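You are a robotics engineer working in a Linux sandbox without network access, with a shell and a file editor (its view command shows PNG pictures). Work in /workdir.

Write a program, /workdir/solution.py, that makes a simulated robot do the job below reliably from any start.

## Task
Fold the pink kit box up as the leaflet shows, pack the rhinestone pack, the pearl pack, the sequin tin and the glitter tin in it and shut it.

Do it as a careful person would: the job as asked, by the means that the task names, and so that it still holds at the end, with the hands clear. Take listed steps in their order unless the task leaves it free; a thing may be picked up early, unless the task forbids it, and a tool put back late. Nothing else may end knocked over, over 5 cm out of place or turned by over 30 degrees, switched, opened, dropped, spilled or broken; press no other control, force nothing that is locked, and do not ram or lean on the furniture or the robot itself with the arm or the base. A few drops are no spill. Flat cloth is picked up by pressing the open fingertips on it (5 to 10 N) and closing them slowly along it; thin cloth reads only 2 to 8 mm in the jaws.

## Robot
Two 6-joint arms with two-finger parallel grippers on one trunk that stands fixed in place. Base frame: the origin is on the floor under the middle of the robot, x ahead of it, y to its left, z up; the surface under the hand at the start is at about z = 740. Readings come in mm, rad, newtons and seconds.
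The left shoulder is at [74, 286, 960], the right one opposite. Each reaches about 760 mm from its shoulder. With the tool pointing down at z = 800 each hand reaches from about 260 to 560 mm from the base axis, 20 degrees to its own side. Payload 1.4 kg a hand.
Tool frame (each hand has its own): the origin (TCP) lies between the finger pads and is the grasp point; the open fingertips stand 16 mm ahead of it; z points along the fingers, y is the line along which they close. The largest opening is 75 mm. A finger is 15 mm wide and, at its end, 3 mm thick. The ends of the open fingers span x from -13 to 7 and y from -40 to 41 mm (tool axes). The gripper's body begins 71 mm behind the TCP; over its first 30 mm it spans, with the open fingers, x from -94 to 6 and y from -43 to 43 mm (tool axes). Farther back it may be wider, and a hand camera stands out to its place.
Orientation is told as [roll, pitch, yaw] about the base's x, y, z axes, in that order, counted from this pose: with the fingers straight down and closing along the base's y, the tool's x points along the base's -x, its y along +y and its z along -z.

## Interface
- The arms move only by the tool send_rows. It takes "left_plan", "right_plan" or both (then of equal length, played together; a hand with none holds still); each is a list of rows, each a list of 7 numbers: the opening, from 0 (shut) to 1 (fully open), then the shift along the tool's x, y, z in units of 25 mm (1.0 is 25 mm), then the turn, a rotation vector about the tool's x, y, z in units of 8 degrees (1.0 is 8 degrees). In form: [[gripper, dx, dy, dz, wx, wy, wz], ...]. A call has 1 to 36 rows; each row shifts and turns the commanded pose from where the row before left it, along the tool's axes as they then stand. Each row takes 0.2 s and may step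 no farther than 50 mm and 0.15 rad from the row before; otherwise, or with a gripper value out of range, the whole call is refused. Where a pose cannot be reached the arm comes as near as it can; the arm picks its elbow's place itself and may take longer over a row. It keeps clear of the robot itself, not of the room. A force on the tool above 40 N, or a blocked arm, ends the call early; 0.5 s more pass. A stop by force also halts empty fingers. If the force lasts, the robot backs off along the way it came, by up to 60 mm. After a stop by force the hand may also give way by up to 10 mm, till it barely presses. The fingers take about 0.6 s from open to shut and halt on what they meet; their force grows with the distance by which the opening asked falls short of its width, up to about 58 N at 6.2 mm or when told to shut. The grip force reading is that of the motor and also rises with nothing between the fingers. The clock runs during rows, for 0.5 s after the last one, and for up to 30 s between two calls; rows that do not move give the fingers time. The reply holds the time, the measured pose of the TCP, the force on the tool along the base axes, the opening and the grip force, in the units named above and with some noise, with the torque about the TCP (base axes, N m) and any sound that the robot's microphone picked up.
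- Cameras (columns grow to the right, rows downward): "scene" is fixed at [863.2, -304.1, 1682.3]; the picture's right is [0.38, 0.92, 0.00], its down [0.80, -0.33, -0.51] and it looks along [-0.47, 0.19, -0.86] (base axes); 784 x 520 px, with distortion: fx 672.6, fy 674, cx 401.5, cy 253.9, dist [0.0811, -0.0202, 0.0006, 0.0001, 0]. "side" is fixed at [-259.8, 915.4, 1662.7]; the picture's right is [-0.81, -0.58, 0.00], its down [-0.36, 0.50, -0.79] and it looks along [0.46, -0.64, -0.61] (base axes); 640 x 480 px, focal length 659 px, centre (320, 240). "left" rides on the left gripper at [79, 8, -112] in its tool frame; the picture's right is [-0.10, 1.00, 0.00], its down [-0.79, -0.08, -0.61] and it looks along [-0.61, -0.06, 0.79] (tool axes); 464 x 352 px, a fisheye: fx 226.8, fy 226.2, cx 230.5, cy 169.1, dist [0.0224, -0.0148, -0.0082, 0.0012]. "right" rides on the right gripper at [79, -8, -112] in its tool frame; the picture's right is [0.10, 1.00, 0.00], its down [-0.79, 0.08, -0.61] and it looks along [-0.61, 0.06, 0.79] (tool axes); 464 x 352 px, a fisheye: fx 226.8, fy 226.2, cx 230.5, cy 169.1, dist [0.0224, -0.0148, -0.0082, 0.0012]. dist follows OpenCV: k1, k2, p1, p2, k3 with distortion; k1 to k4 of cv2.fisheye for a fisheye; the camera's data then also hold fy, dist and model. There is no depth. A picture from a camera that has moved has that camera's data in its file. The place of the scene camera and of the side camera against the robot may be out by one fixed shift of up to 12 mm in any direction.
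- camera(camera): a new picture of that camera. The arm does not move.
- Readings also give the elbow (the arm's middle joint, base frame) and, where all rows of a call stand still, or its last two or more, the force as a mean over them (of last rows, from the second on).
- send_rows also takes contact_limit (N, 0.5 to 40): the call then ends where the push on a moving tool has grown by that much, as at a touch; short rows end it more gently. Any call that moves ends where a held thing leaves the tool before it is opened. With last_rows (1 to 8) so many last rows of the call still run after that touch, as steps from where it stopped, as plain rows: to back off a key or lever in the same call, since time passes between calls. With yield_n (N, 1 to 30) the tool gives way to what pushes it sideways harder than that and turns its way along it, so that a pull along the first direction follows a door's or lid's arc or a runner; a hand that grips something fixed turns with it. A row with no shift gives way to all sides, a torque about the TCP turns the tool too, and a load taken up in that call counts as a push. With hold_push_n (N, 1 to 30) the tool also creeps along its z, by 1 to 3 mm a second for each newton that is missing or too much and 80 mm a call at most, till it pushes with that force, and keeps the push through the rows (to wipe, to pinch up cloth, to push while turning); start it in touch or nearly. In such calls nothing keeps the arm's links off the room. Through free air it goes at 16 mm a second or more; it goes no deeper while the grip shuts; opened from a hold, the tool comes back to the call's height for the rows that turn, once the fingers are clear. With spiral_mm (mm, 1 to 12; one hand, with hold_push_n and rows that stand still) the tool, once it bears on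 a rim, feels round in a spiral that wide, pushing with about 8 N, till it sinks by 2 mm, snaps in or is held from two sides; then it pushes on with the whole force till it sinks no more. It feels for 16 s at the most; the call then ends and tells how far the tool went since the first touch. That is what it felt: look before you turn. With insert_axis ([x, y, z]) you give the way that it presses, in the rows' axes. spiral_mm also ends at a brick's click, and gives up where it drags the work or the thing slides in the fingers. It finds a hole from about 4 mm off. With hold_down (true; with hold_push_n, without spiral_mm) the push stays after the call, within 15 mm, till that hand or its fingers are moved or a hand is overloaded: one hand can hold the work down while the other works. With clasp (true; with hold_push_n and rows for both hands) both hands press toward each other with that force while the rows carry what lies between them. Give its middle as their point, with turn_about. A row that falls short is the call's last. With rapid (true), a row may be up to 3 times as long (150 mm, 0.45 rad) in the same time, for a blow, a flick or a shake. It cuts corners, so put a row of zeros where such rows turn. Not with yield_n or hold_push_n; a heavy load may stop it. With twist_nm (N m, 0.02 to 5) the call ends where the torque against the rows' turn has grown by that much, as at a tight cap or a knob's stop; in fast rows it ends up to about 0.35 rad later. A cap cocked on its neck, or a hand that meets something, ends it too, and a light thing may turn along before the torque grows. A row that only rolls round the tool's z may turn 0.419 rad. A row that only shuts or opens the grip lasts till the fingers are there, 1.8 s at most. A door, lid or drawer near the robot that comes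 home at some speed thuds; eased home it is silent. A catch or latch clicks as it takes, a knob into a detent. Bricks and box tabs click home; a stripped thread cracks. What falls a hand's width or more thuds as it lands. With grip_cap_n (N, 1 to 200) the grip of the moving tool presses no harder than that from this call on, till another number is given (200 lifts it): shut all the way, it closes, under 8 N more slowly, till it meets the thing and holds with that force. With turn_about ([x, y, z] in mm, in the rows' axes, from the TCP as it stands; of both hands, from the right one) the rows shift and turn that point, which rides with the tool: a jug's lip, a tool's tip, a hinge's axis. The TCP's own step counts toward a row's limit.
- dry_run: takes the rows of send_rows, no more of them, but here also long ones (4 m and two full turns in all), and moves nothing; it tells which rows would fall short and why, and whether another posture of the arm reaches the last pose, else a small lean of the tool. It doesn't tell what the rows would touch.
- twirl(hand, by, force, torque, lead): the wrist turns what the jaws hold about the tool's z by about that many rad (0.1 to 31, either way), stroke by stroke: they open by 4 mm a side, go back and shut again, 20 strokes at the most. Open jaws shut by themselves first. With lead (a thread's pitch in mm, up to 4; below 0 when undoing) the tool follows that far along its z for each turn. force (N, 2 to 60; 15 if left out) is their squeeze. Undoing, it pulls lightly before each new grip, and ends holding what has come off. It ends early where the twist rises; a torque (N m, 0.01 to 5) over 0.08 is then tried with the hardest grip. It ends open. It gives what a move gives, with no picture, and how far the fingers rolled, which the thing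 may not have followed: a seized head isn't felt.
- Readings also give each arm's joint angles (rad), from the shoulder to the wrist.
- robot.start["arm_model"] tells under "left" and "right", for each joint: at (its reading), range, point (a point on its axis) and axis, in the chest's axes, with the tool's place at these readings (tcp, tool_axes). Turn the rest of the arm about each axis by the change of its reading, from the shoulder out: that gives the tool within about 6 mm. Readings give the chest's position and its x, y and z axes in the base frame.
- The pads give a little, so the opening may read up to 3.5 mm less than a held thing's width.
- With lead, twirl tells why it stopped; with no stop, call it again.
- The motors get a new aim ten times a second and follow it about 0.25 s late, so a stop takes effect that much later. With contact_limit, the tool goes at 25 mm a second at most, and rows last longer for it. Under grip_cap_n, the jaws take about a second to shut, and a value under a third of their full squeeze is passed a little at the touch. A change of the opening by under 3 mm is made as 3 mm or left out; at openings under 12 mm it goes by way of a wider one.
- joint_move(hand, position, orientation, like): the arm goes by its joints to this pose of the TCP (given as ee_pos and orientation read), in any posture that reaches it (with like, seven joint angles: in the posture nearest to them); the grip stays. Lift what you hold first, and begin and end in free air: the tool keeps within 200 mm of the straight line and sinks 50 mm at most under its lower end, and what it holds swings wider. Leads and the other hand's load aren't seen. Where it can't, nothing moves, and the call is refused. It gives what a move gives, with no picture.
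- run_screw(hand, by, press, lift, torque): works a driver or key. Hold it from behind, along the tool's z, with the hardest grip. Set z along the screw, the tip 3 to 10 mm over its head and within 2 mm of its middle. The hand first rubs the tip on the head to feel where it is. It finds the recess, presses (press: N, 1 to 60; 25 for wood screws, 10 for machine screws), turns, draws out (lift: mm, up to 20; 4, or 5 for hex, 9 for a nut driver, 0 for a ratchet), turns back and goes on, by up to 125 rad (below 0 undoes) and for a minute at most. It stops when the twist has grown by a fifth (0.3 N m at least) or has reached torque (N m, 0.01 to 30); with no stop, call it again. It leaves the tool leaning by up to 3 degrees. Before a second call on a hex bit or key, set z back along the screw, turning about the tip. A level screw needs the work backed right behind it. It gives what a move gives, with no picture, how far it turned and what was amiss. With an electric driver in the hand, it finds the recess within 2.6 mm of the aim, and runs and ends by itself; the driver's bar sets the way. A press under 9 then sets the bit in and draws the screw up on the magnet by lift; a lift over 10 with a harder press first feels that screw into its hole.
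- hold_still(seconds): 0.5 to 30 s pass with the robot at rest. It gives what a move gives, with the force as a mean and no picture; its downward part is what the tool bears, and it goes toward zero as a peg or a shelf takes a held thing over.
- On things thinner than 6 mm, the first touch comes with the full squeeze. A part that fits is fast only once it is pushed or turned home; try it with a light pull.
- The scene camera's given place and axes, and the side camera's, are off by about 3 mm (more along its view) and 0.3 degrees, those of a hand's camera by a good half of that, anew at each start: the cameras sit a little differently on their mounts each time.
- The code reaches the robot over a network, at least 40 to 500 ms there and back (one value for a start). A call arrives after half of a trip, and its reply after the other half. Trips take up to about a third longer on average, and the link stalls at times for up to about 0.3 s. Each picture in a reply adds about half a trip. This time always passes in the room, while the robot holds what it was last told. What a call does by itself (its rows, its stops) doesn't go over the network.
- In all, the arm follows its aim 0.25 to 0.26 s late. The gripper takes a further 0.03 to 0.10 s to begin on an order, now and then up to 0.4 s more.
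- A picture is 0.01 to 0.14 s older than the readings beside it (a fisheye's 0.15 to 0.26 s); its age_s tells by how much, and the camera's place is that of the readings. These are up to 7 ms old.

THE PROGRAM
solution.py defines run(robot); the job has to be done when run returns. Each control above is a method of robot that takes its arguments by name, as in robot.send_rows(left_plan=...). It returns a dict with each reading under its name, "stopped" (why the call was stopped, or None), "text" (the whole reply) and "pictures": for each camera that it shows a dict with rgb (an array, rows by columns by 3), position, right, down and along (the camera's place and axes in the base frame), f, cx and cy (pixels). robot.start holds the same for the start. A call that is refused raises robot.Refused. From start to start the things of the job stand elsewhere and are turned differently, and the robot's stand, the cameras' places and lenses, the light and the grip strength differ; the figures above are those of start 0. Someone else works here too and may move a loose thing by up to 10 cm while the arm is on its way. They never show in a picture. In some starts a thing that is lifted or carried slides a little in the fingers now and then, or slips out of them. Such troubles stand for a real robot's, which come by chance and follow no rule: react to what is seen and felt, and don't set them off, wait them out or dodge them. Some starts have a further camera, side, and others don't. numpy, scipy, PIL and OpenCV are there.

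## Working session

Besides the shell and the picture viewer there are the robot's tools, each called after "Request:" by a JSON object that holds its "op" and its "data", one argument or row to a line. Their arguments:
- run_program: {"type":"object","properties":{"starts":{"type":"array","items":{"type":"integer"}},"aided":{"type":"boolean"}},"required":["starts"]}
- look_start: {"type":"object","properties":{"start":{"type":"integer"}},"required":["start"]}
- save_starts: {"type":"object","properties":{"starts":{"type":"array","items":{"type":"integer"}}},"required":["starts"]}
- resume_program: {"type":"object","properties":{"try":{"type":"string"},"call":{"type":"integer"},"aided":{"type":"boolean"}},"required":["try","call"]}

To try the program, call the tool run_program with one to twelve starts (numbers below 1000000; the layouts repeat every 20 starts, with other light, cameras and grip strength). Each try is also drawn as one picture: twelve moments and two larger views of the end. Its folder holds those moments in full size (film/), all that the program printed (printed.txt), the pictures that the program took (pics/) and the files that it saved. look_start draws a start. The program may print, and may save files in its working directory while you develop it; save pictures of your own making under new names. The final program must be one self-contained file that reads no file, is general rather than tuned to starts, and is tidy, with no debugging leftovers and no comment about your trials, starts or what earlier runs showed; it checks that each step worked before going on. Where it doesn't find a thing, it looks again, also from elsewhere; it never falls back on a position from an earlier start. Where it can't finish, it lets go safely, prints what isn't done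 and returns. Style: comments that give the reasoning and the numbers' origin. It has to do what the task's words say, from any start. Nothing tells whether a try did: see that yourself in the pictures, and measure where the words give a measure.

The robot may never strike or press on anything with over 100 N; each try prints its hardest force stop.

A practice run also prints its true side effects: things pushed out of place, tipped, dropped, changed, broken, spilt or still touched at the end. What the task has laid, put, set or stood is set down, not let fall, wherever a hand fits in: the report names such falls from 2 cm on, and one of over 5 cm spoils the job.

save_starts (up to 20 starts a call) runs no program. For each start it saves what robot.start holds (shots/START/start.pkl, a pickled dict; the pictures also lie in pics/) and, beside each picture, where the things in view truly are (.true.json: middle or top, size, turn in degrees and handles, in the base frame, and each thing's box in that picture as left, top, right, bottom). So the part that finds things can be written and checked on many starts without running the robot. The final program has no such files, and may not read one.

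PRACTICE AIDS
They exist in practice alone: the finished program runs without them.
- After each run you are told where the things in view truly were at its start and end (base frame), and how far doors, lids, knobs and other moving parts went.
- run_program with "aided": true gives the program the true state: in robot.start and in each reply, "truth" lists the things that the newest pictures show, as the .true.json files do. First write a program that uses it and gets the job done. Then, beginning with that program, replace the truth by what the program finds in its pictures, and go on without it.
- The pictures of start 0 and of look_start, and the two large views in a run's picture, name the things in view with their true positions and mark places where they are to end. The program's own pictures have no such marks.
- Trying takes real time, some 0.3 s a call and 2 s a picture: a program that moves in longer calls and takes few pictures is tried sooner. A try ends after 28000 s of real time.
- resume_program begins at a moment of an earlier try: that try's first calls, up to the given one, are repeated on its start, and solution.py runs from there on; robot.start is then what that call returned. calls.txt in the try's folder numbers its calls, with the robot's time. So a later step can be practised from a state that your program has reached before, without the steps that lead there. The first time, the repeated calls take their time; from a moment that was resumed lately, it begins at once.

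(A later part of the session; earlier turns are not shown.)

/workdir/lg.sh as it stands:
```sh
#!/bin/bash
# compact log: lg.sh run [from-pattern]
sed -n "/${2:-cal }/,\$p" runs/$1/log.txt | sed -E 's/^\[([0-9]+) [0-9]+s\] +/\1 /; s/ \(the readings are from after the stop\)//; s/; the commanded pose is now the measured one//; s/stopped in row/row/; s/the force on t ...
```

Request:
{"op": "run_program", "data": {
  "starts": [71,72,73,46],
  "aided": true
}}

```text
start 71: the program ran to its end; ended at 1352 s after 552 calls; force stops 0; side effects: none; picture: runs/066_start71/film.png
truly, at the start (base frame, mm): pink kit box middle [324.0, 164.0, 750.0], turned 0.0 degrees; rhinestone pack middle [209.0, -123.0, 758.0], turned 90.0 degrees; pink kit box inside top [324.0, 165.0, 752.0], turned 0.0 degrees; pearl pack middle [244.0, -227.0, 758.0], turned 128.0 degrees; sequin tin middle [465.0, -60.0, 758.0], turned 7.0 degrees; glitter tin middle [196.0, -34.0, 758.0], turned -149.0 degrees; teal project board middle [324.0, 165.0, 744.0], turned -90.0 degrees; pink kit box front wall middle [323.0, 50.0, 750.0], turned to -0.0 degrees (shut 90.0, open 0.0); pink kit box left side middle [216.0, 164.0, 750.0], turned to -0.0 degrees (shut 90.0, open 0.0); pink kit box wall top middle [323.0, 20.0, 750.0], turned to -0.0 degrees (shut 90.0, open 0.0); pink kit box right side middle [432.0, 163.0, 750.0], turned to -0.0 degrees (shut 90.0, open 0.0); pink kit box left front ear middle [215.0, 52.0, 750.0], turned to -0.0 degrees (shut 90.0, open 0.0); pink kit box back wall middle [325.0, 277.0, 750.0], turned to -0.0 degrees (shut 90.0, open 0.0); pink kit box right front ear middle [431.0, 50.0, 750.0], turned to -0.0 degrees (shut 90.0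, open 0.0); pink kit box inner wall middle [323.0, -9.0, 750.0], turned to -0.0 degrees (shut 90.0, open 0.0); pink kit box left back ear middle [217.0, 277.0, 750.0], turned to 0.0 degrees (shut 90.0, open 0.0)
truly, at the end (base frame, mm): pink kit box middle [353.0, -287.0, 758.0], turned -13.0 degrees; rhinestone pack middle [209.0, -123.0, 758.0], turned 90.0 degrees; pink kit box inside top [353.0, -286.0, 760.0], turned -13.0 degrees; pearl pack middle [243.0, -227.0, 758.0], turned 129.0 degrees; sequin tin middle [466.0, -60.0, 758.0], turned 7.0 degrees; glitter tin middle [450.0, -173.0, 758.0], turned 141.0 degrees; pink kit box inner wall middle [323.0, -390.0, 817.0], turned to 75.0 degrees (shut 90.0, open 0.0); pink kit box wall top middle [321.0, -407.0, 796.0], turned to 11.9 degrees (shut 90.0, open 0.0); pink kit box left front ear middle [278.0, -357.0, 778.0], turned to 87.8 degrees (shut 90.0, open 0.0); pink kit box front wall middle [327.0, -388.0, 774.0], turned to 50.6 degrees (shut 90.0, open 0.0); pink kit box right front ear middle [383.0, -383.0, 787.0], turned to 87.8 degrees (shut 90.0, open 0.0); pink kit box left side middle [269.0, -268.0, 777.0], turned to 84.2 degrees (shut 90.0, open 0.0); pink kit box right side middle [431.0, -307.0, 792.0], turned to 86.0 degrees (shut 90.0, open 0.0); pink kit box right back ear middle [421.0, -223.0, 796.0], turned to 96.5 degrees (shut 90.0, open 0.0); pink kit box left back ear middle [303.0, -163.0, 784.0], turned to 19.2 degrees (shut 90.0, open 0.0); pink kit box back wall middle [379.0, -177.0, 764.0], turned to -1.0 degrees (shut 90.0, open 0.0)
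truly, parts that move: pink kit box front wall turns from 90 (shut) to 0 (open) degrees: -0 at the start, -0 to 90.7 on the way, 50.6 at the end; pink kit box left side turns from 90 (shut) to 0 (open) degrees: -0 at the start, -0 to 141.6 on the way, 84.2 at the end; pink kit box wall top turns from 90 (shut) to 0 (open) degrees: -0 at the start, -3.3 to 94.6 on the way, 11.9 at the end; pink kit box right side turns from 90 (shut) to 0 (open) degrees: -0 at the start, -0 to 143.8 on the way, 86 at the end; pink kit box left front ear turns from 90 (shut) to 0 (open) degrees: -0 at the start, -14.4 to 156.7 on the way, 87.8 at the end; pink kit box back wall turns from 90 (shut) to 0 (open) degrees: -0 at the start, -2.2 to 5.3 on the way, -1 at the end; pink kit box right front ear turns from 90 (shut) to 0 (open) degrees: -0 at the start, -21 to 154.5 on the way, 87.8 at the end; pink kit box inner wall turns from 90 (shut) to 0 (open) degrees: -0 at the start, -0 to 126.7 on the way, 75 at the end
[549 1348s] GAVE UP the front wall does not lock

start 72: the program ran to its end; ended at 2273 s after 1038 calls; force stops 4, the hardest at 40 N; side effects: none; picture: runs/066_start72/film.png
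truly, at the start (base frame, mm): pink kit box middle [326.0, 94.0, 750.0], turned 0.0 degrees; rhinestone pack middle [318.0, -343.0, 758.0], turned -109.0 degrees; pink kit box inside top [326.0, 96.0, 752.0], turned 0.0 degrees; pearl pack middle [212.0, -263.0, 758.0], turned -25.0 degrees; sequin tin middle [458.0, -101.0, 758.0], turned 158.0 degrees; glitter tin middle [403.0, -201.0, 758.0], turned -61.0 degrees; pink kit box left side middle [218.0, 94.0, 750.0], turned to -0.0 degrees (shut 90.0, open 0.0); pink kit box left front ear middle [219.0, -19.0, 750.0], turned to -0.0 degrees (shut 90.0, open 0.0); teal project board middle [326.0, 96.0, 744.0], turned -90.0 degrees; pink kit box front wall middle [327.0, -19.0, 750.0], turned to -0.0 degrees (shut 90.0, open 0.0); pink kit box wall top middle [327.0, -49.0, 750.0], turned to -0.0 degrees (shut 90.0, open 0.0); pink kit box inner wall middle [327.0, -78.0, 750.0], turned to -0.0 degrees (shut 90.0, open 0.0); pink kit box left back ear middle [218.0, 206.0, 750.0], turned to 0.0 degrees (shut 90.0, open 0.0); pink kit box back wall middle [326.0, 207.0, 750.0], turned to -0.0 degrees (shut 90.0, open 0.0); pink kit box right side middle [434.0, 95.0, 750.0], turned to -0.0 degrees (shut 90.0, open 0.0); pink kit box right front ear middle [435.0, -18.0, 750.0], turned to -0.0 degrees (shut 90.0, open 0.0)
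truly, at the end (base frame, mm): pink kit box middle [378.0, 76.0, 750.0], turned 15.0 degrees; pink kit box inside top [378.0, 77.0, 752.0], turned 15.0 degrees; pearl pack middle [336.0, 103.0, 761.0], turned 15.0 degrees; pink t-shirt middle [387.0, 690.0, 762.0], its own corners (two of the hem, then the upper outer ends) [[336.0, 667.0, 743.0], [391.0, 696.0, 742.0], [419.0, 628.0, 741.0], [343.0, 805.0, 741.0]], the middle of its top edge [432.0, 725.0, 742.0], 22% lying open; pink kit box back wall middle [356.0, 160.0, 777.0], turned to 87.8 degrees (shut 90.0, open 0.0); pink kit box right back ear middle [408.0, 170.0, 777.0], turned to 89.5 degrees (shut 90.0, open 0.0); pink kit box lid middle [376.0, 82.0, 800.0], turned to 94.6 degrees (shut 90.0, open 0.0); pink kit box wall top middle [399.0, -5.0, 804.0], turned to 78.3 degrees (shut 90.0, open 0.0); teal project board middle [326.0, 95.0, 744.0], turned -90.0 degrees; pink kit box front wall middle [400.0, -8.0, 777.0], turned to 89.6 degrees (shut 90.0, open 0.0); pink kit box inner wall middle [398.0, -2.0, 779.0], turned to 100.8 degrees (shut 90.0, open 0.0); pink kit box right lid wing middle [451.0, 99.0, 779.0], turned to 92.3 degrees (shut 90.0, open 0.0); pink kit box lid flap middle [397.0, 3.0, 775.0], turned to 85.3 degrees (shut 90.0, open 0.0); pink kit box right side middle [457.0, 96.0, 777.0], turned to 89.7 degrees (shut 90.0, open 0.0); pink kit box left lid wing middle [303.0, 60.0, 779.0], turned to 90.5 degrees (shut 90.0, open 0.0); pink kit box left side middle [299.0, 55.0, 777.0], turned to 89.7 degrees (shut 90.0, open 0.0)
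truly, parts that move: pink kit box left side turns from 90 (shut) to 0 (open) degrees: -0 at the start, -0 to 139.6 on the way, 89.7 at the end; pink kit box left front ear turns from 90 (shut) to 0 (open) degrees: -0 at the start, -10.1 to 157.5 on the way, 89.6 at the end; pink kit box front wall turns from 90 (shut) to 0 (open) degrees: -0 at the start, -0 to 90.8 on the way, 89.6 at the end; pink kit box wall top turns from 90 (shut) to 0 (open) degrees: -0 at the start, -0.4 to 88.9 on the way, 78.3 at the end; pink kit box inner wall turns from 90 (shut) to 0 (open) degrees: -0 at the start, -0 to 110.5 on the way, 100.8 at the end; pink kit box left back ear turns from 90 (shut) to 0 (open) degrees: 0 at the start, -10.1 to 157.3 on the way, 89.8 at the end; pink kit box back wall turns from 90 (shut) to 0 (open) degrees: -0 at the start, -1.5 to 90.6 on the way, 87.8 at the end; pink kit box right side turns from 90 (shut) to 0 (open) degrees: -0 at the start, -0 to 146.7 on the way, 89.7 at the end
[1035 2258s] ALL DONE

start 73: the program ran to its end; ended at 2284 s after 985 calls; force stops 2, the hardest at 40 N; side effects: none; picture: runs/066_start73/film.png
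truly, at the start (base frame, mm): pink kit box middle [482.0, 85.0, 750.0], turned -1.0 degrees; rhinestone pack middle [495.0, -371.0, 754.0], turned 96.0 degrees; pink kit box inside top [482.0, 87.0, 752.0], turned -1.0 degrees; pearl pack middle [601.0, -332.0, 758.0], turned -74.0 degrees; sequin tin middle [356.0, -104.0, 758.0], turned -71.0 degrees; glitter tin middle [622.0, -206.0, 758.0], turned 113.0 degrees; pink kit box left side middle [374.0, 87.0, 750.0], turned to -0.0 degrees (shut 90.0, open 0.0); pink kit box left front ear middle [372.0, -25.0, 750.0], turned to -0.0 degrees (shut 90.0, open 0.0); pink kit box left back ear middle [377.0, 200.0, 750.0], turned to 0.0 degrees (shut 90.0, open 0.0); teal project board middle [482.0, 87.0, 744.0], turned -91.0 degrees; pink kit box front wall middle [480.0, -28.0, 750.0], turned to -0.0 degrees (shut 90.0, open 0.0); pink kit box wall top middle [479.0, -58.0, 750.0], turned to -0.0 degrees (shut 90.0, open 0.0); pink kit box inner wall middle [478.0, -88.0, 750.0], turned to 0.0 degrees (shut 90.0, open 0.0); pink kit box back wall middle [485.0, 198.0, 750.0], turned to -0.0 degrees (shut 90.0, open 0.0); pink kit box left lid wing middle [389.0, 312.0, 750.0], turned to 0.0 degrees (shut 90.0, open 0.0); pink kit box right side middle [590.0, 83.0, 750.0], turned to -0.0 degrees (shut 90.0, open 0.0)
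truly, at the end (base frame, mm): pink kit box middle [395.0, 52.0, 750.0], turned 13.0 degrees; rhinestone pack middle [365.0, 19.0, 761.0], turned -167.0 degrees; pink kit box inside top [395.0, 53.0, 752.0], turned 13.0 degrees; pearl pack middle [419.0, 94.0, 761.0], turned 14.0 degrees; sequin tin middle [357.0, 84.0, 761.0], turned 3.0 degrees; pink kit box back wall middle [375.0, 137.0, 777.0], turned to 87.7 degrees (shut 90.0, open 0.0); pink kit box left back ear middle [325.0, 121.0, 777.0], turned to 89.6 degrees (shut 90.0, open 0.0); pink kit box right back ear middle [427.0, 145.0, 777.0], turned to 89.5 degrees (shut 90.0, open 0.0); pink kit box wall top middle [415.0, -29.0, 804.0], turned to 78.8 degrees (shut 90.0, open 0.0); pink t-shirt middle [537.0, 690.0, 762.0], its own corners (two of the hem, then the upper outer ends) [[486.0, 667.0, 743.0], [541.0, 696.0, 742.0], [569.0, 628.0, 741.0], [493.0, 805.0, 741.0]], the middle of its top edge [582.0, 725.0, 742.0], 22% lying open; pink kit box front wall middle [415.0, -33.0, 777.0], turned to 89.6 degrees (shut 90.0, open 0.0); pink kit box lid middle [393.0, 59.0, 800.0], turned to 94.6 degrees (shut 90.0, open 0.0); pink kit box inner wall middle [414.0, -26.0, 779.0], turned to 100.3 degrees (shut 90.0, open 0.0); pink kit box left lid wing middle [319.0, 38.0, 779.0], turned to 88.1 degrees (shut 90.0, open 0.0); pink kit box right lid wing middle [468.0, 74.0, 779.0], turned to 92.2 degrees (shut 90.0, open 0.0); pink kit box left side middle [316.0, 33.0, 777.0], turned to 89.7 degrees (shut 90.0, open 0.0)
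truly, parts that move: pink kit box left side turns from 90 (shut) to 0 (open) degrees: -0 at the start, -0 to 140.5 on the way, 89.7 at the end; pink kit box left front ear turns from 90 (shut) to 0 (open) degrees: -0 at the start, -12 to 156.9 on the way, 89.6 at the end; pink kit box left back ear turns from 90 (shut) to 0 (open) degrees: 0 at the start, -12 to 162.6 on the way, 89.6 at the end; pink kit box front wall turns from 90 (shut) to 0 (open) degrees: -0 at the start, -0.2 to 90.7 on the way, 89.6 at the end; pink kit box wall top turns from 90 (shut) to 0 (open) degrees: -0 at the start, -0.3 to 89.8 on the way, 78.8 at the end; pink kit box inner wall turns from 90 (shut) to 0 (open) degrees: 0 at the start, 0 to 110.4 on the way, 100.3 at the end; pink kit box back wall turns from 90 (shut) to 0 (open) degrees: -0 at the start, -1.8 to 90.5 on the way, 87.7 at the end; pink kit box left lid wing turns from 90 (shut) to 0 (open) degrees: 0 at the start, 0 to 148.7 on the way, 88.1 at the end
[982 2269s] ALL DONE

start 46: the program ran to its end; ended at 2419 s after 1041 calls; force stops 1, the hardest at 40 N; side effects: none; picture: runs/066_start46/film.png
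truly, at the start (base frame, mm): pink kit box middle [440.0, 167.0, 750.0], turned 0.0 degrees; rhinestone pack middle [596.0, -144.0, 758.0], turned 93.0 degrees; pink kit box inside top [440.0, 168.0, 752.0], turned 0.0 degrees; pearl pack middle [475.0, -93.0, 758.0], turned -92.0 degrees; sequin tin middle [582.0, -37.0, 758.0], turned -108.0 degrees; glitter tin middle [300.0, -36.0, 758.0], turned -17.0 degrees; pink kit box left side middle [331.0, 166.0, 750.0], turned to -0.0 degrees (shut 90.0, open 0.0); pink kit box left front ear middle [333.0, 53.0, 750.0], turned to -0.0 degrees (shut 90.0, open 0.0); pink kit box inner wall middle [441.0, -6.0, 750.0], turned to -0.0 degrees (shut 90.0, open 0.0); pink kit box wall top middle [441.0, 24.0, 750.0], turned to -0.0 degrees (shut 90.0, open 0.0); pink kit box left back ear middle [331.0, 278.0, 750.0], turned to 0.0 degrees (shut 90.0, open 0.0); pink kit box front wall middle [441.0, 53.0, 750.0], turned to -0.0 degrees (shut 90.0, open 0.0); teal project board middle [440.0, 168.0, 744.0], turned -90.0 degrees; pink kit box back wall middle [439.0, 280.0, 750.0], turned to -0.0 degrees (shut 90.0, open 0.0); pink kit box right front ear middle [549.0, 55.0, 750.0], turned to -0.0 degrees (shut 90.0, open 0.0); pink kit box left lid wing middle [340.0, 391.0, 750.0], turned to 0.0 degrees (shut 90.0, open 0.0)
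truly, at the end (base frame, mm): pink kit box middle [362.0, 71.0, 750.0], turned 3.0 degrees; rhinestone pack middle [323.0, 110.0, 761.0], turned -175.0 degrees; pink kit box inside top [362.0, 72.0, 752.0], turned 3.0 degrees; pearl pack middle [331.0, 42.0, 761.0], turned 5.0 degrees; sequin tin middle [389.0, 111.0, 761.0], turned -14.0 degrees; glitter tin middle [393.0, 46.0, 761.0], turned 82.0 degrees; pink kit box left back ear middle [306.0, 152.0, 777.0], turned to 89.5 degrees (shut 90.0, open 0.0); pink kit box back wall middle [359.0, 158.0, 777.0], turned to 87.7 degrees (shut 90.0, open 0.0); pink kit box right back ear middle [411.0, 156.0, 777.0], turned to 89.5 degrees (shut 90.0, open 0.0); teal project board middle [439.0, 168.0, 744.0], turned -90.0 degrees; pink kit box wall top middle [366.0, -13.0, 804.0], turned to 82.6 degrees (shut 90.0, open 0.0); pink kit box left front ear middle [314.0, -15.0, 777.0], turned to 89.6 degrees (shut 90.0, open 0.0); pink kit box front wall middle [366.0, -16.0, 777.0], turned to 89.5 degrees (shut 90.0, open 0.0); pink kit box lid middle [362.0, 78.0, 800.0], turned to 94.6 degrees (shut 90.0, open 0.0); pink kit box inner wall middle [366.0, -9.0, 778.0], turned to 96.6 degrees (shut 90.0, open 0.0); pink kit box left lid wing middle [285.0, 72.0, 779.0], turned to 90.3 degrees (shut 90.0, open 0.0)
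truly, parts that move: pink kit box left side turns from 90 (shut) to 0 (open) degrees: -0 at the start, -0 to 138.6 on the way, 89.7 at the end; pink kit box left front ear turns from 90 (shut) to 0 (open) degrees: -0 at the start, -8.2 to 156.4 on the way, 89.6 at the end; pink kit box inner wall turns from 90 (shut) to 0 (open) degrees: -0 at the start, -0 to 110.3 on the way, 96.6 at the end; pink kit box wall top turns from 90 (shut) to 0 (open) degrees: -0 at the start, -0.3 to 92.1 on the way, 82.6 at the end; pink kit box left back ear turns from 90 (shut) to 0 (open) degrees: 0 at the start, -8.2 to 159.3 on the way, 89.5 at the end; pink kit box front wall turns from 90 (shut) to 0 (open) degrees: -0 at the start, -0 to 90.9 on the way, 89.5 at the end; pink kit box back wall turns from 90 (shut) to 0 (open) degrees: -0 at the start, -1.6 to 90.5 on the way, 87.7 at the end; pink kit box right front ear turns from 90 (shut) to 0 (open) degrees: -0 at the start, -10.9 to 153.9 on the way, 89.6 at the end
[1038 2408s] ALL DONE
```

```bash
cd /workdir; W=220 ./lg.sh 066_start71 "MARK making"
```

```text
125 MARK making room true: 
129 find glitt pick [189. -42. 758.] e[-0.  1. -0.] -28
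134 MARK the sides true: 
143 (317,155,-0) rs=0/-0
152 rs l y0 f1 r0 t17: 0>26 g 0,9,12,12,9,7,5,4 => (317,155,-0) rs=9/9
173 rs l y0 f1 r12 t36: 9>55 g 0,7,10,8,6,5,8,5,3,12,12,11 => (311,154,-1) rs=24/22
193 rs l y-28 f1 r0 t36: 24>89 g 0,10,6,6,6,6,1,2,5,13,13 => (300,155,-2) rs=34/33
206 rs l y0 f1 r0 t32: 34>133 g 0,0,4,3 => (300,155,-2) rs=73/74
219 rs l y-28 f1 r0 t32: 73>156 g 0,4,6,5 => (299,155,-2) rs=84/86
230 bring (299,155,-2)
230 drag to (364,170,0)
239 drag (363,171,-0)
247 (363,171,-0) ls=0/0
257 ls l y0 f-1 r-12 t17: 0>26 g 0,0,5,15,14,12,10,8,8 => (363,171,-0) ls=8/8
277 STOP row 5 (left hand): LEFT @ lift<fold<fold_<raise_flap
280 ls l y0 f-1 r-12 t36: 8>57 g 0,0,5,14,12,10,8,9,7,4,6,0,0,0 => (367,171,-0) ls=19/20
301 ls l y-28 f-1 r-12 t36: 19>67 g 0,0,12,10,7,3,7,4,6,6,10,10 => (369,171,-0) ls=32/33
324 ls l y0 f-1 r0 t36: 32>135 g 0,0,6,11,6,6,4,4,2,6,10,0,0,0 => (373,171,0) ls=66/68
336 ls l y0 f-1 r0 t32: 66>156 g 0,6,4 => (373,171,0) ls=83/82
349 ls l y0 f-1 r0 t32: 83>156 g 0,4,4,4 => (373,171,0) ls=84/84
357 MARK the ears true: ls84 rs83
357 plan fold_ear: l 16 8 11
373 fold_ea (373,171,-0) ls=81/80 lbe=95/94
373 plan fold_ear: l 33 14 11
389 fold_ea (373,171,0) rs=78/79 rbe=98/98
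389 plan fold_ear: r 12 4 22
403 fold_ea (373,171,0) ls=80/79 lfe=93/93
403 plan fold_ear: r 32 14 11
418 fold_ea (373,171,0) rs=81/80 rfe=92/92
418 MARK the front wall true: ls79 lfe93 lbe94 rs80 rfe92 rbe97
418 plan raise_front: r 0 -1 0 left side
436 look_at (370,171,1) fw=49/51 wt=10/9 iw=4/3 ls=85/84 rs=82/79
436 MARK the inner wall true: fw51 wt9 iw3 ls84 lfe93 lbe94 rs79 rfe92 rbe97
436 plan __init__: r 16 -1 20 right side
447 STOP row 4 (right hand): LEFT @ move<over<lock_front<run
456 LAG [-7.  0. -5.] [-11.  -5. -17.] move<seat<lock_front 
480 look_at (364,169,0) fw=54/52 wt=53/50 iw=63/64 ls=84/85 rs=87/86
483 bring (363,169,0)
483 drag to (380,80,0)
492 drag (379,80,-0)
492 plan __init__: r 9 -1 0 left side
504 LAG [-3.  2. -4.] [-5.  0. 27.] move<over<lock_front 
505 LAG [-3.  2. -4.] [-5.  0. 25.] move<over<lock_front 
506 LAG [-3.  2. -4.] [-2.  5. 31.] move<over<lock_front 
508 LAG [-3.  3. -4.] [-2.  6. 25.] move<seat<lock_front 
514 LAG [ 0. -4. -2.] [ -5.   3. -22.] move<seat<lock_front 
515 LAG [ 1. -5. -2.] [ -4.   2. -21.] move<seat<lock_front 
516 LAG [ 0. -4. -3.] [ -4.   2. -20.] move<seat<lock_front 
519 LAG [ 1. -4. -3.] [ -5.   3. -25.] move<seat<lock_front 
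520 LAG [ 1. -4. -3.] [ -5.   3. -24.] move<seat<lock_front 
521 LAG [ 1. -3. -4.] [ -4.   2. -21.] move<seat<lock_front 
524 LAG [ 0. -5. -4.] [ -4.   2. -25.] move<seat<lock_front 
525 LAG [ 1. -5. -3.] [ -3.   2. -24.] move<seat<lock_front 
526 LAG [ 1. -5. -4.] [ -4.   2. -27.] move<seat<lock_front 
528 LAG [ 13. -23.  10.] [ 10. -13. -51.] release<seat<lock_front 
535 look_at (379,80,-0) e(-7,401,10) TILT16 fw=90/71 wt=80/-3 iw=98/120 ls=89/89 rs=89/89
535 letting go: the box is not seen
540 look_at (379,80,-0) e(-7,402,10) TILT17 fw=90/70 wt=80/-3 iw=98/120 ls=89/89 rs=89/89
540 letting go: the box is not seen
545 look_at (359,-346,-4) e(48,-20,6) TILT20 fw=66/67 wt=35/-3 iw=10/120 ls=57/89 rs=87/89
545 letting go: no arm can grip the left side
547 STOP row 10 (right hand): the arm was blocked (forearm on something outside) @ travel<peer<look_at_front<lock_front
549 letting go: row 10 (right hand): the arm was blocked (forearm on something outside)
549 GAVE UP the front wall does not lock
552 MARK end true: fw51 wt12 iw75 ls84 lfe88 lbe19 rs86 rfe88 rbe96
```

View /workdir/runs/066_start71/film.png

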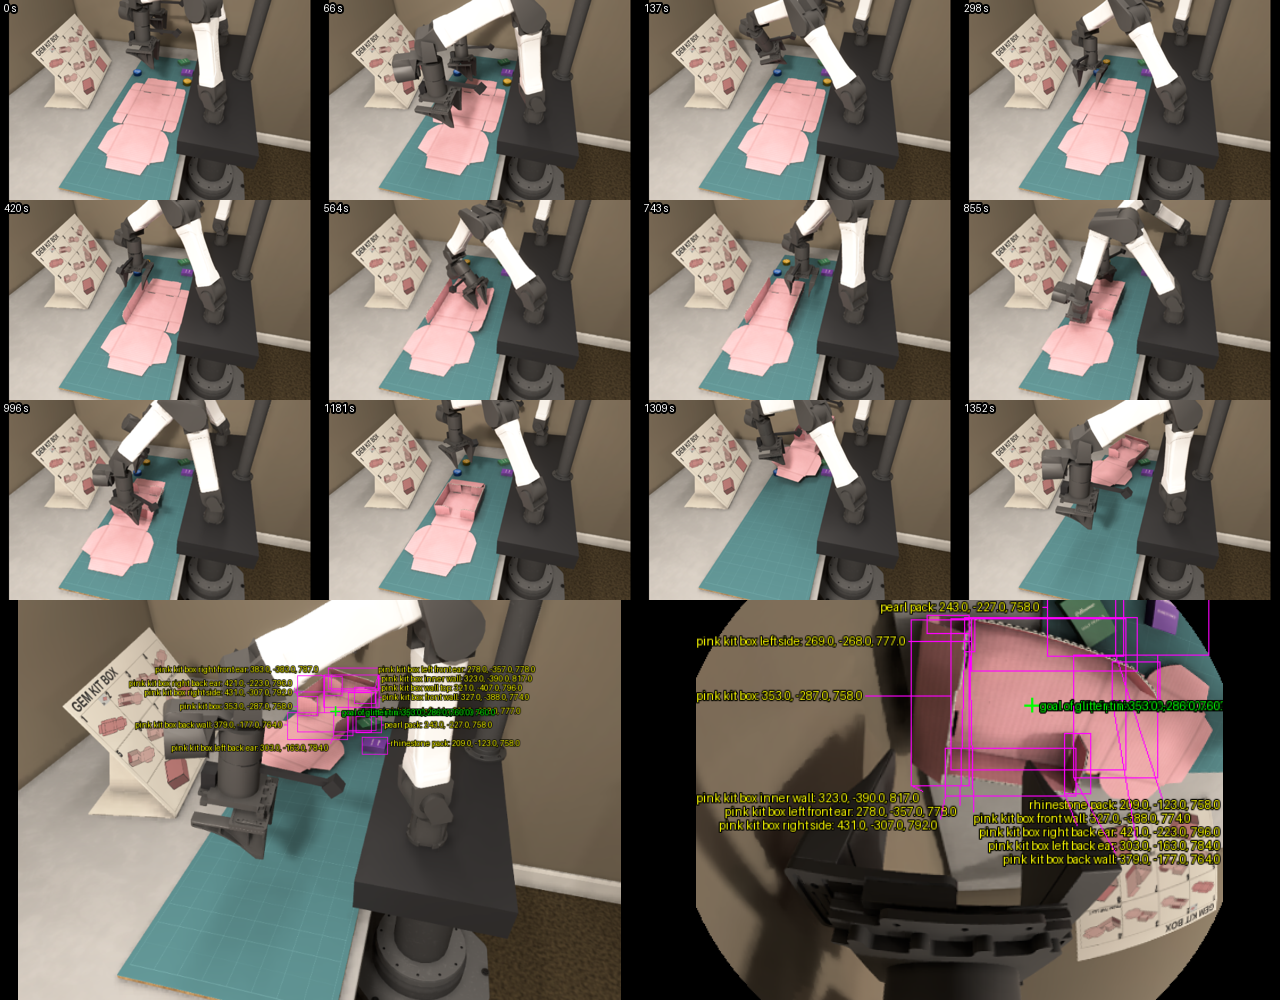

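```bash
cd /workdir && cat q2.py; cat tab.py; cat lk.py | head -60; ls runs/066_start71 runs/066_start71/pics | head -30
```

```text
exec(open('final.py').read())
import pickle,sys
R=pickle.load(open(f'runs/{sys.argv[1]}/rows.pkl','rb'))
for c,ctl,who,t,A in R:
    if int(sys.argv[2])<=c<=int(sys.argv[3]):
        s=f'{c} {ctl[:4]} {who[1][:6]}<{who[2][:6]} '
        for a,h in zip(A,'LR'):
            if a['pose'][2,3]<900:
                tip=app(a['pose'],TIP);g=app(a['goal'],TIP)
                s+=f"{h} tip{tip.round()} lag{(tip-g).round()} lean{np.degrees(np.arccos(-a['pose'][2,2])):.0f} yh{heading(a['pose'][:3,1]):.0f} w{a['w']:.1f} g{a['g']:.0f} p{a['push'].round()} "
        print(s)
def tab(rig, *what, arm=None):
    rig.view('scene'); a = true_angles(); fresh = true_angles(Log.calls)
    f, w, i = (a.get(n, 0) for n in FRONT); p = polar(53, f) + polar(7, f + w) + polar(53.5, f + w + i); s = ''
    if arm:
        F = Box(Log.off @ true_T()).crease('front wall'); t = app(inv(F) @ arm.pose, np.array([[-2.5, arm.width / 2, 16], [-2.5, -arm.width / 2, 16]])); t = t[t[:, 0].argmin()]
        s = f'tip({t[0]:.0f},{t[2]:.0f}) w{arm.width:.1f} g{arm.squeeze:.0f}'
    say(*what, f'{f:.1f} {w:.1f} {i:.1f}{"" if "inner wall" in fresh else "?"} tab({p[0]:.1f},{p[1]:.1f})', s, 'S', *[f'{a.get(n, 0):.0f}' for n in SIDES + EARS[2:]])
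"""harness for looks.pkl: records(run), views(rec), true_box(rec), draw(view, box)"""
import sys,glob,pickle,time,os
os.environ['OMP_NUM_THREADS']=os.environ['OPENBLAS_NUM_THREADS']='1'
exec(compile(''.join(open(f).read() for f in sorted(glob.glob('src/*.py'))),'final.py','exec'))
def records(run,kind='look'):
    f=open(f'runs/{run}/looks.pkl','rb')
    while True:
        try: r=pickle.load(f)
        except EOFError: return
        if r['kind']==kind: yield r
def views(r):
    out=[]
    for d in r['views']:
        v=View.__new__(View);v.__dict__.update(d);v.rgb=cv2.imdecode(d['jpg'],1)[...,::-1].copy();v.smooth=cv2.GaussianBlur(v.rgb.astype('f4'),(0,0),.7);v.fitT=v.T;v.T=v.given;out.append(v)
    return out
def true_box(r):
    t=r['truth']['pink kit box'];a={n:r['truth']['pink kit box '+n]['now'] for n in NAMES if 'now' in r['truth'].get('pink kit box '+n,{})}
    return Box(r['off']@pose(rot(Z,t['yaw']),t['centre'][:2]+[LEVEL]),a)
def relook(r,doubts=None,vs=None):
    rig=Rig.__new__(Rig);rig.box=Box(*r['before']);vs=vs or views(r);rig.fixed_views=lambda:[]
    rig.look(vs,*(r['doubts'] if doubts is None else doubts),**r['k']);return rig.box,vs
def draw(v,box=None,s=2):
    im=cv2.resize(v.rgb[...,::-1],None,fx=s,fy=s,interpolation=cv2.INTER_CUBIC)
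    if box:
        e=v.edges(box)
        for p,c in zip(e['pixel'],e['crease']): cv2.circle(im,tuple(np.int32((p+.5)*s*4-2)),5,(255,0,0) if c else(0,200,0),-1,cv2.LINE_AA,2)
    return im
def crop(v,box,mark=None,size=200,out=400,at=(0,0,20)):
    c=v.project(app(box.T,at))[0];s=out/size;im=draw(v,mark,s);return cv2.getRectSubPix(im,(out,out),tuple(map(float,(c+.5)*s)))
def sheet(ims,cols):
    ims=list(ims)
    while len(ims)%cols: ims.append(ims[0]*0)
    cv2.imwrite('v/a.png',np.vstack([np.hstack(ims[i:i+cols]) for i in range(0,len(ims),cols)]))
def sh(n): return ''.join(w[0] for w in n.split()) if n != 'lid' else 'lid'
runs/066_start71:
calls.txt
ck_125.pkl
ck_134.pkl
ck_357.pkl
ck_418.pkl
ck_436.pkl
ck_552.pkl
film
film.png
log.txt
looks.pkl
pics
printed.txt
rows.pkl
solution.py

runs/066_start71/pics:
000_left.json
000_left.png
000_right.json
000_right.png
000_scene.json
000_scene.png
000_side.json
000_side.png
004_scene.json
004_scene.png
005_side.json
005_side.png
```

```bash
cd /workdir && python3 q2.py 066_start71 436 530 2>&1 | cut -c1-200
```

```text
437 send travel<grip L tip[459. 236. 814.] lag[-1.  1. -1.] lean31 yh0 w27.7 g0 p[0. 0. 0.] 
438 send grip<over L tip[453. 210. 770.] lag[-1. -0. -2.] lean31 yh0 w2.0 g55 p[0. 0. 0.] 
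439 send hold<over L tip[450. 211. 767.] lag[-2.  1. -5.] lean30 yh0 w2.0 g56 p[ -0.  -0. -12.] 
440 send travel<over L tip[449. 211. 767.] lag[-2.  1. -5.] lean30 yh0 w2.0 g55 p[ -0.  -0. -12.] R tip[378. -12. 838.] lag[-2. -0. -4.] lean52 yh90 w0.0 g42 p[0. 0. 0.] 
441 send move<over L tip[449. 211. 767.] lag[-2.  1. -5.] lean30 yh0 w2.0 g55 p[ -0.  -0. -12.] R tip[378.  64. 822.] lag[-0.  2.  2.] lean30 yh91 w65.3 g0 p[-0.  1. -0.] 
442 send move<over L tip[449. 211. 767.] lag[-3.  1. -5.] lean30 yh0 w2.0 g55 p[ -0.  -0. -12.] R tip[378.  76. 819.] lag[-1. -1.  2.] lean25 yh91 w65.1 g0 p[-0.  2. -2.] 
443 send move<over L tip[449. 211. 767.] lag[-3.  1. -5.] lean30 yh0 w2.0 g55 p[ -0.  -0. -12.] R tip[378.  85. 803.] lag[-1. -0. -1.] lean22 yh90 w65.1 g0 p[-0.  2. -4.] 
444 send move<over L tip[449. 211. 767.] lag[-2.  1. -5.] lean30 yh0 w2.0 g55 p[ -0.  -0. -12.] R tip[377.  91. 795.] lag[-1.  2.  2.] lean20 yh90 w54.7 g0 p[-0.  1. -6.] 
445 send move<over L tip[449. 211. 767.] lag[-3.  1. -5.] lean30 yh0 w2.0 g56 p[ -0.  -0. -12.] R tip[376.  99. 775.] lag[-2.  4. -8.] lean19 yh90 w35.5 g1 p[ 0. -0. -7.] 
446 send move<over L tip[450. 211. 768.] lag[-2.  1. -5.] lean30 yh0 w2.0 g55 p[ -0.  -0. -12.] R tip[373.  96. 751.] lag[ -5.   1. -14.] lean19 yh90 w29.8 g0 p[ 0. -0. -7.] 
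447 send move<over L tip[450. 210. 769.] lag[-2. -0. -3.] lean30 yh0 w2.0 g55 p[ -0.  -0. -12.] R tip[373.  93. 752.] lag[-5.  3. -7.] lean19 yh90 w18.0 g9 p[ 0. -0. -4.] 
448 join play<move L tip[450. 211. 769.] lag[0. 1. 0.] lean30 yh0 w2.0 g55 p[0. 0. 0.] R tip[374.  94. 753.] lag[1. 0. 1.] lean19 yh90 w17.9 g9 p[0. 0. 0.] 
449 join play<move L tip[450. 211. 769.] lag[0. 1. 0.] lean30 yh0 w2.0 g54 p[0. 0. 0.] R tip[373.  94. 752.] lag[-1.  0.  0.] lean19 yh90 w17.7 g8 p[0. 0. 0.] 
450 send hold<move L tip[449. 212. 768.] lag[-3.  2. -4.] lean29 yh1 w2.0 g55 p[ -0.  -0. -12.] R tip[373.  94. 753.] lag[-1.  1.  1.] lean19 yh90 w17.7 g8 p[0. 0. 0.] 
451 send move<over L tip[450. 212. 768.] lag[-2.  2. -4.] lean29 yh1 w2.0 g54 p[ -0.  -0. -12.] R tip[374.  89. 753.] lag[-4.  2. -6.] lean19 yh90 w8.3 g55 p[ 0. -0. -3.] 
452 hold over<lock_f L tip[449. 212. 767.] lag[-3.  2. -5.] lean29 yh1 w2.0 g54 p[ -0.  -0. -12.] R tip[374.  89. 753.] lag[-4.  2. -6.] lean19 yh90 w8.3 g55 p[ 0. -0. -3.] 
453 send move<seat L tip[448. 211. 767.] lag[-3.  1. -5.] lean29 yh1 w2.0 g55 p[ -0.  -0. -12.] R tip[377.  92. 763.] lag[-1.  4. -4.] lean20 yh90 w14.3 g4 p[ 0. -0.  0.] 
454 send move<seat L tip[445. 209. 768.] lag[-7. -1. -4.] lean30 yh1 w2.0 g55 p[ -0.  -0. -12.] R tip[375.  88. 773.] lag[ -4.   0. -19.] lean19 yh91 w14.3 g3 p[ 0. -0.  0.] 
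455 send move<seat L tip[445. 209. 768.] lag[-7. -1. -4.] lean30 yh1 w2.0 g55 p[ -0.  -0. -12.] R tip[374.  86. 773.] lag[ -4.  -2. -18.] lean19 yh90 w9.0 g14 p[ 0. -0.  0.] 
456 send move<seat L tip[445. 211. 767.] lag[-7.  0. -5.] lean29 yh1 w2.0 g55 p[ -0.  -0. -12.] R tip[367.  83. 758.] lag[-11.  -5. -17.] lean18 yh91 w8.7 g35 p[  0.  -0. -21.] 
457 hold seat<lock_f L tip[445. 211. 766.] lag[-7.  1. -6.] lean29 yh1 w2.0 g55 p[ -0.  -0. -12.] R tip[368.  83. 758.] lag[-10.  -5. -17.] lean18 yh91 w8.7 g34 p[  0.  -0. -21.] 
458 send move<seat L tip[445. 211. 767.] lag[-6.  0. -5.] lean29 yh1 w2.0 g55 p[ -0.  -0. -12.] R tip[372.  87. 762.] lag[-6. -1. -5.] lean19 yh91 w12.8 g1 p[ 0. -0.  0.] 
459 send move<seat L tip[445. 211. 767.] lag[-6.  0. -5.] lean29 yh1 w2.0 g55 p[ -0.  -0. -12.] R tip[373.  88. 776.] lag[ -5.   0. -15.] lean19 yh91 w12.8 g1 p[ 0. -0.  0.] 
460 send move<seat L tip[445. 210. 767.] lag[-6.  0. -5.] lean29 yh1 w2.0 g54 p[ -0.  -0. -12.] R tip[374.  86. 780.] lag[ -4.  -2. -11.] lean19 yh90 w8.7 g33 p[ 0. -0.  0.] 
461 send move<seat L tip[445. 211. 767.] lag[-7.  1. -6.] lean29 yh1 w2.0 g55 p[ -0.  -0. -12.] R tip[367.  84. 766.] lag[-11.  -4.  -9.] lean18 yh91 w8.7 g33 p[  0.  -0. -22.] 
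462 hold seat<lock_f L tip[445. 211. 767.] lag[-7.  1. -6.] lean29 yh1 w2.0 g55 p[ -0.  -0. -12.] R tip[367.  84. 766.] lag[-11.  -4.  -9.] lean18 yh91 w8.7 g32 p[  0.  -0. -22.] 
463 send move<seat L tip[445. 211. 767.] lag[-7.  1. -6.] lean29 yh1 w2.0 g55 p[ -0.  -0. -12.] R tip[373.  88. 771.] lag[-6. -0.  4.] lean19 yh91 w12.9 g2 p[ 0. -0.  0.] 
464 send move<seat L tip[445. 211. 767.] lag[-7.  1. -6.] lean29 yh1 w2.0 g55 p[ -0.  -0. -12.] R tip[375.  88. 779.] lag[ -3.   1. -12.] lean19 yh91 w12.9 g2 p[ 0. -0.  0.] 
465 send move<seat L tip[445. 211. 767.] lag[-7.  1. -6.] lean29 yh1 w2.0 g56 p[ -0.  -0. -12.] R tip[376.  87. 782.] lag[-3. -1. -9.] lean19 yh90 w8.7 g33 p[ 0. -0.  0.] 
466 send move<seat L tip[445. 211. 766.] lag[-7.  1. -6.] lean29 yh1 w2.0 g55 p[ -0.  -0. -12.] R tip[369.  85. 770.] lag[-9. -3. -5.] lean18 yh91 w8.7 g32 p[  0.  -0. -22.] 
467 hold seat<lock_f L tip[445. 211. 766.] lag[-7.  1. -6.] lean29 yh1 w2.0 g54 p[ -0.  -0. -12.] R tip[369.  85. 770.] lag[-9. -3. -5.] lean18 yh91 w8.7 g32 p[  0.  -0. -22.] 
468 send move<seat L tip[445. 211. 766.] lag[-7.  1. -6.] lean29 yh1 w2.0 g55 p[ -0.  -0. -12.] R tip[375.  88. 773.] lag[-4.  1.  6.] lean20 yh91 w13.9 g1 p[ 0. -0.  0.] 
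469 send move<seat L tip[445. 211. 766.] lag[-7.  1. -6.] lean29 yh1 w2.0 g55 p[ -0.  -0. -12.] R tip[376.  89. 783.] lag[-2.  1. -8.] lean19 yh91 w13.9 g2 p[ 0. -0.  0.] 
470 send move<seat L tip[446. 211. 767.] lag[-6.  1. -5.] lean29 yh1 w2.0 g54 p[ -0.  -0. -12.] R tip[377.  88. 783.] lag[-2. -0. -8.] lean19 yh90 w8.7 g33 p[ 0. -0.  0.] 
471 send move<seat L tip[446. 211. 767.] lag[-6.  1. -5.] lean29 yh1 w2.0 g55 p[ -0.  -0. -12.] R tip[370.  86. 772.] lag[-9. -2. -3.] lean19 yh91 w8.7 g34 p[  0.  -0. -22.] 
472 hold seat<lock_f L tip[446. 211. 767.] lag[-6.  1. -5.] lean29 yh1 w2.0 g55 p[ -0.  -0. -12.] R tip[370.  85. 772.] lag[-8. -2. -3.] lean19 yh91 w8.7 g33 p[  0.  -0. -22.] 
473 send releas<seat L tip[446. 211. 767.] lag[-6.  1. -5.] lean29 yh1 w2.0 g55 p[ -0.  -0. -12.] R tip[353.  86. 838.] lag[-1. -1. -3.] lean20 yh91 w29.8 g0 p[0. 0. 0.] 
474 send releas<seat L tip[452. 240. 817.] lag[-0.  3. -2.] lean29 yh1 w28.1 g0 p[0. 0. 0.] R tip[352.  87. 838.] lag[-2. -0. -3.] lean20 yh91 w29.8 g0 p[0. 0. 0.] 
475 send travel<park L tip[453. 240. 818.] lag[ 0.  3. -2.] lean29 yh1 w28.1 g0 p[0. 0. 0.] 
476 send travel<peer 
477 hold view<view_ 
481 send travel<park 
484 send travel<grip L tip[272. 170. 822.] lag[-3.  1. -2.] lean5 yh0 w28.1 g0 p[0. 0. 0.] 
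485 send grip<drag L tip[278. 170. 773.] lag[-1.  1. -1.] lean5 yh0 w2.0 g55 p[0. 0. 0.] 
486 send drag<drag L tip[297.  81. 774.] lag[ 0. -0. -0.] lean6 yh0 w2.0 g56 p[0. 0. 0.] 
487 send drag<drag L tip[296.  81. 773.] lag[-0.  1. -1.] lean6 yh0 w2.0 g55 p[0. 0. 0.] 
488 send releas<drag L tip[291.  80. 829.] lag[ 0. -1.  1.] lean6 yh0 w28.2 g0 p[0. 0. 0.] 
489 hold view<view_ L tip[291.  80. 829.] lag[ 0. -1.  0.] lean6 yh0 w28.2 g0 p[0. 0. 0.] 
493 send travel<grip L tip[289. 144. 815.] lag[-1.  0. -0.] lean30 yh-0 w28.2 g0 p[0. 0. 0.] 
494 send grip<over L tip[293. 120. 770.] lag[-2.  1. -2.] lean30 yh0 w2.0 g55 p[0. 0. 0.] 
495 send hold<over L tip[294. 121. 768.] lag[-3.  2. -4.] lean29 yh-0 w2.0 g55 p[ -0.  -0. -12.] 
496 send travel<over L tip[294. 121. 768.] lag[-3.  2. -4.] lean29 yh-0 w2.0 g54 p[ -0.  -0. -12.] R tip[378. -12. 870.] lag[-1.  2. -1.] lean0 yh90 w74.6 g0 p[0. 0. 0.] 
497 send move<over L tip[293. 121. 768.] lag[-3.  3. -4.] lean29 yh-0 w2.0 g55 p[ -0.  -0. -12.] R tip[376.   3. 789.] lag[-2. -2.  9.] lean1 yh90 w50.2 g54 p[-0. -0. -7.] 
498 send move<over L tip[293. 121. 768.] lag[-3.  3. -4.] lean29 yh-0 w2.0 g55 p[ -0.  -0. -12.] R tip[376.   3. 789.] lag[-2. -2.  8.] lean1 yh90 w50.2 g54 p[ -0.  -0. -10.] 
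499 send move<over L tip[293. 121. 768.] lag[-3.  3. -4.] lean29 yh-0 w2.0 g55 p[ -0.  -0. -12.] R tip[376.   3. 788.] lag[-3. -2.  7.] lean1 yh90 w50.2 g54 p[ -0.  -0. -13.] 
500 send move<over L tip[294. 121. 768.] lag[-3.  2. -4.] lean29 yh-0 w2.0 g55 p[ -0.  -0. -12.] R tip[376.   3. 788.] lag[-2. -2.  7.] lean0 yh90 w50.2 g54 p[ -0.  -0. -16.] 
501 send move<over L tip[294. 121. 768.] lag[-3.  2. -4.] lean29 yh-0 w2.0 g55 p[ -0.  -0. -12.] R tip[376.   3. 788.] lag[-2. -2.  7.] lean0 yh90 w50.2 g54 p[ -0.  -0. -19.] 
502 send move<over L tip[294. 121. 768.] lag[-3.  2. -4.] lean29 yh-0 w2.0 g55 p[ -0.  -0. -12.] R tip[376.   3. 787.] lag[-3. -2.  7.] lean1 yh90 w50.2 g54 p[ -0.  -0. -22.] 
503 send move<over L tip[294. 121. 768.] lag[-3.  2. -4.] lean29 yh-0 w2.0 g55 p[ -0.  -0. -12.] R tip[372.  -0. 780.] lag[-6. -5. 18.] lean1 yh90 w50.0 g54 p[ -0.  -0. -22.] 
504 send move<over L tip[294. 121. 768.] lag[-3.  2. -4.] lean29 yh-0 w2.0 g55 p[ -0.  -0. -12.] R tip[374.   1. 784.] lag[-5.  0. 27.] lean0 yh90 w49.8 g54 p[ -0.  -0. -19.] 
505 send move<over L tip[294. 121. 768.] lag[-3.  2. -4.] lean29 yh-0 w2.0 g55 p[ -0.  -0. -12.] R tip[374.   0. 782.] lag[-5.  0. 25.] lean0 yh90 w49.8 g53 p[ -0.  -0. -22.] 
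506 send move<over L tip[294. 121. 768.] lag[-3.  2. -4.] lean29 yh-0 w2.0 g56 p[ -0.  -0. -12.] R tip[377.   2. 788.] lag[-2.  5. 31.] lean1 yh90 w49.8 g53 p[-0. -0. -3.] 
507 hold over<lock_f L tip[294. 121. 768.] lag[-3.  2. -4.] lean29 yh-0 w2.0 g55 p[ -0.  -0. -12.] R tip[377.   2. 788.] lag[-2.  5. 31.] lean1 yh90 w49.8 g53 p[-0. -0. -3.] 
508 send move<seat L tip[293. 121. 768.] lag[-3.  3. -4.] lean29 yh-0 w2.0 g56 p[ -0.  -0. -12.] R tip[377.   3. 789.] lag[-2.  6. 25.] lean1 yh90 w49.8 g53 p[-0. -0.  0.] 
509 send move<seat L tip[293. 121. 768.] lag[-3.  3. -4.] lean29 yh-0 w2.0 g55 p[ -0.  -0. -12.] R tip[376.   2. 790.] lag[-3.  5.  2.] lean1 yh90 w49.8 g53 p[-0. -0.  0.] 
510 send move<seat L tip[294. 121. 768.] lag[-3.  2. -4.] lean29 yh-0 w2.0 g56 p[ -0.  -0. -12.] R tip[377.   2. 791.] lag[-2.  4.  3.] lean1 yh90 w50.7 g12 p[-0. -0.  0.] 
511 send move<seat L tip[294. 121. 768.] lag[-3.  2. -4.] lean29 yh-0 w2.0 g56 p[ -0.  -0. -12.] R tip[377.   4. 771.] lag[-1.  7. -2.] lean2 yh90 w50.2 g10 p[ -0.  -0. -19.] 
512 hold seat<lock_f L tip[294. 121. 768.] lag[-3.  2. -4.] lean29 yh-0 w2.0 g55 p[ -0.  -0. -12.] R tip[374.   7. 748.] lag[ -4.  10. -24.] lean1 yh91 w47.9 g6 p[ -0.  -0. -19.] 
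513 send move<seat L tip[294. 121. 768.] lag[-3.  2. -4.] lean29 yh-0 w2.0 g55 p[ -0.  -0. -12.] R tip[373.   7. 751.] lag[ -5.   9. -13.] lean2 yh91 w47.3 g7 p[-0. -0.  0.] 
514 send move<seat L tip[297. 114. 770.] lag[ 0. -4. -2.] lean31 yh-1 w2.2 g54 p[ -0.  -0. -12.] R tip[374.  -0. 767.] lag[ -5.   3. -22.] lean2 yh90 w47.3 g7 p[-0. -0.  0.] 
515 send move<seat L tip[298. 114. 770.] lag[ 1. -5. -2.] lean31 yh-1 w2.2 g55 p[ -0.  -0. -12.] R tip[374.  -0. 768.] lag[ -4.   2. -21.] lean1 yh90 w47.1 g6 p[-0. -0.  0.] 
516 send move<seat L tip[297. 115. 769.] lag[ 0. -4. -3.] lean31 yh-1 w2.0 g55 p[ -0.  -0. -12.] R tip[374.  -0. 753.] lag[ -4.   2. -20.] lean1 yh90 w46.9 g6 p[ -0.  -0. -12.] 
517 hold seat<lock_f L tip[297. 116. 769.] lag[ 0. -3. -4.] lean30 yh-1 w2.0 g55 p[ -0.  -0. -12.] R tip[374.  -0. 752.] lag[ -4.   2. -21.] lean1 yh90 w46.9 g5 p[ -0.  -0. -12.] 
518 send move<seat L tip[298. 115. 769.] lag[ 1. -4. -3.] lean30 yh-1 w2.0 g55 p[ -0.  -0. -12.] R tip[375.   0. 754.] lag[ -4.   3. -10.] lean1 yh90 w46.9 g5 p[-0. -0.  0.] 
519 send move<seat L tip[298. 115. 769.] lag[ 1. -4. -3.] lean31 yh-1 w2.2 g55 p[ -0.  -0. -12.] R tip[374.   1. 764.] lag[ -5.   3. -25.] lean1 yh90 w47.3 g7 p[-0. -0.  0.] 
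520 send move<seat L tip[298. 115. 769.] lag[ 1. -4. -3.] lean31 yh-1 w2.2 g55 p[ -0.  -0. -12.] R tip[374.   0. 764.] lag[ -5.   3. -24.] lean1 yh90 w47.3 g7 p[-0. -0.  0.] 
521 send move<seat L tip[298. 116. 768.] lag[ 1. -3. -4.] lean30 yh-1 w2.0 g54 p[ -0.  -0. -12.] R tip[375.  -0. 751.] lag[ -4.   2. -21.] lean1 yh90 w46.6 g8 p[ -0.  -0. -13.] 
522 hold seat<lock_f L tip[297. 116. 768.] lag[ 0. -3. -4.] lean30 yh-1 w2.0 g55 p[ -0.  -0. -12.] R tip[375.  -1. 750.] lag[ -4.   2. -23.] lean1 yh90 w46.4 g8 p[ -0.  -0. -13.] 
523 send move<seat L tip[297. 116. 768.] lag[ 0. -3. -5.] lean30 yh-1 w2.0 g56 p[ -0.  -0. -12.] R tip[375.   0. 752.] lag[ -4.   3. -12.] lean1 yh89 w46.2 g8 p[-0. -0.  0.] 
524 send move<seat L tip[297. 114. 769.] lag[ 0. -5. -4.] lean31 yh-1 w2.0 g55 p[ -0.  -0. -12.] R tip[374.  -1. 763.] lag[ -4.   2. -25.] lean1 yh90 w46.6 g9 p[-0. -0.  0.] 
525 send move<seat L tip[298. 114. 769.] lag[ 1. -5. -3.] lean31 yh-1 w2.2 g54 p[ -0.  -0. -12.] R tip[375.  -1. 765.] lag[ -3.   2. -24.] lean1 yh90 w46.1 g14 p[-0. -0.  0.] 
526 send move<seat L tip[298. 114. 768.] lag[ 1. -5. -4.] lean31 yh-1 w2.0 g54 p[ -0.  -0. -12.] R tip[374.  -1. 746.] lag[ -4.   2. -27.] lean1 yh89 w43.4 g14 p[ -0.  -0. -21.] 
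527 hold seat<lock_f L tip[298. 114. 768.] lag[ 1. -5. -4.] lean31 yh-1 w2.0 g54 p[ -0.  -0. -12.] R tip[375.  -1. 746.] lag[ -4.   2. -27.] lean1 yh89 w43.4 g14 p[ -0.  -0. -21.] 
528 send releas<seat L tip[310.  96. 782.] lag[ 13. -23.  10.] lean36 yh-1 w2.2 g55 p[ -0.  -0. -12.] R tip[388. -16. 792.] lag[ 10. -13. -51.] lean6 yh89 w41.1 g54 p[0. 0. 0.] 
529 send releas<seat L tip[296. 137. 824.] lag[-0. -9.  4.] lean32 yh-1 w27.5 g0 p[0. 0. 0.] R tip[379.  -9. 827.] lag[  0.  -6. -16.] lean2 yh90 w41.0 g54 p[0. 0. 0.] 
530 send travel<park L tip[300. 138. 826.] lag[ 4. -8.  6.] lean32 yh-1 w27.5 g0 p[0. 0. 0.] 
```

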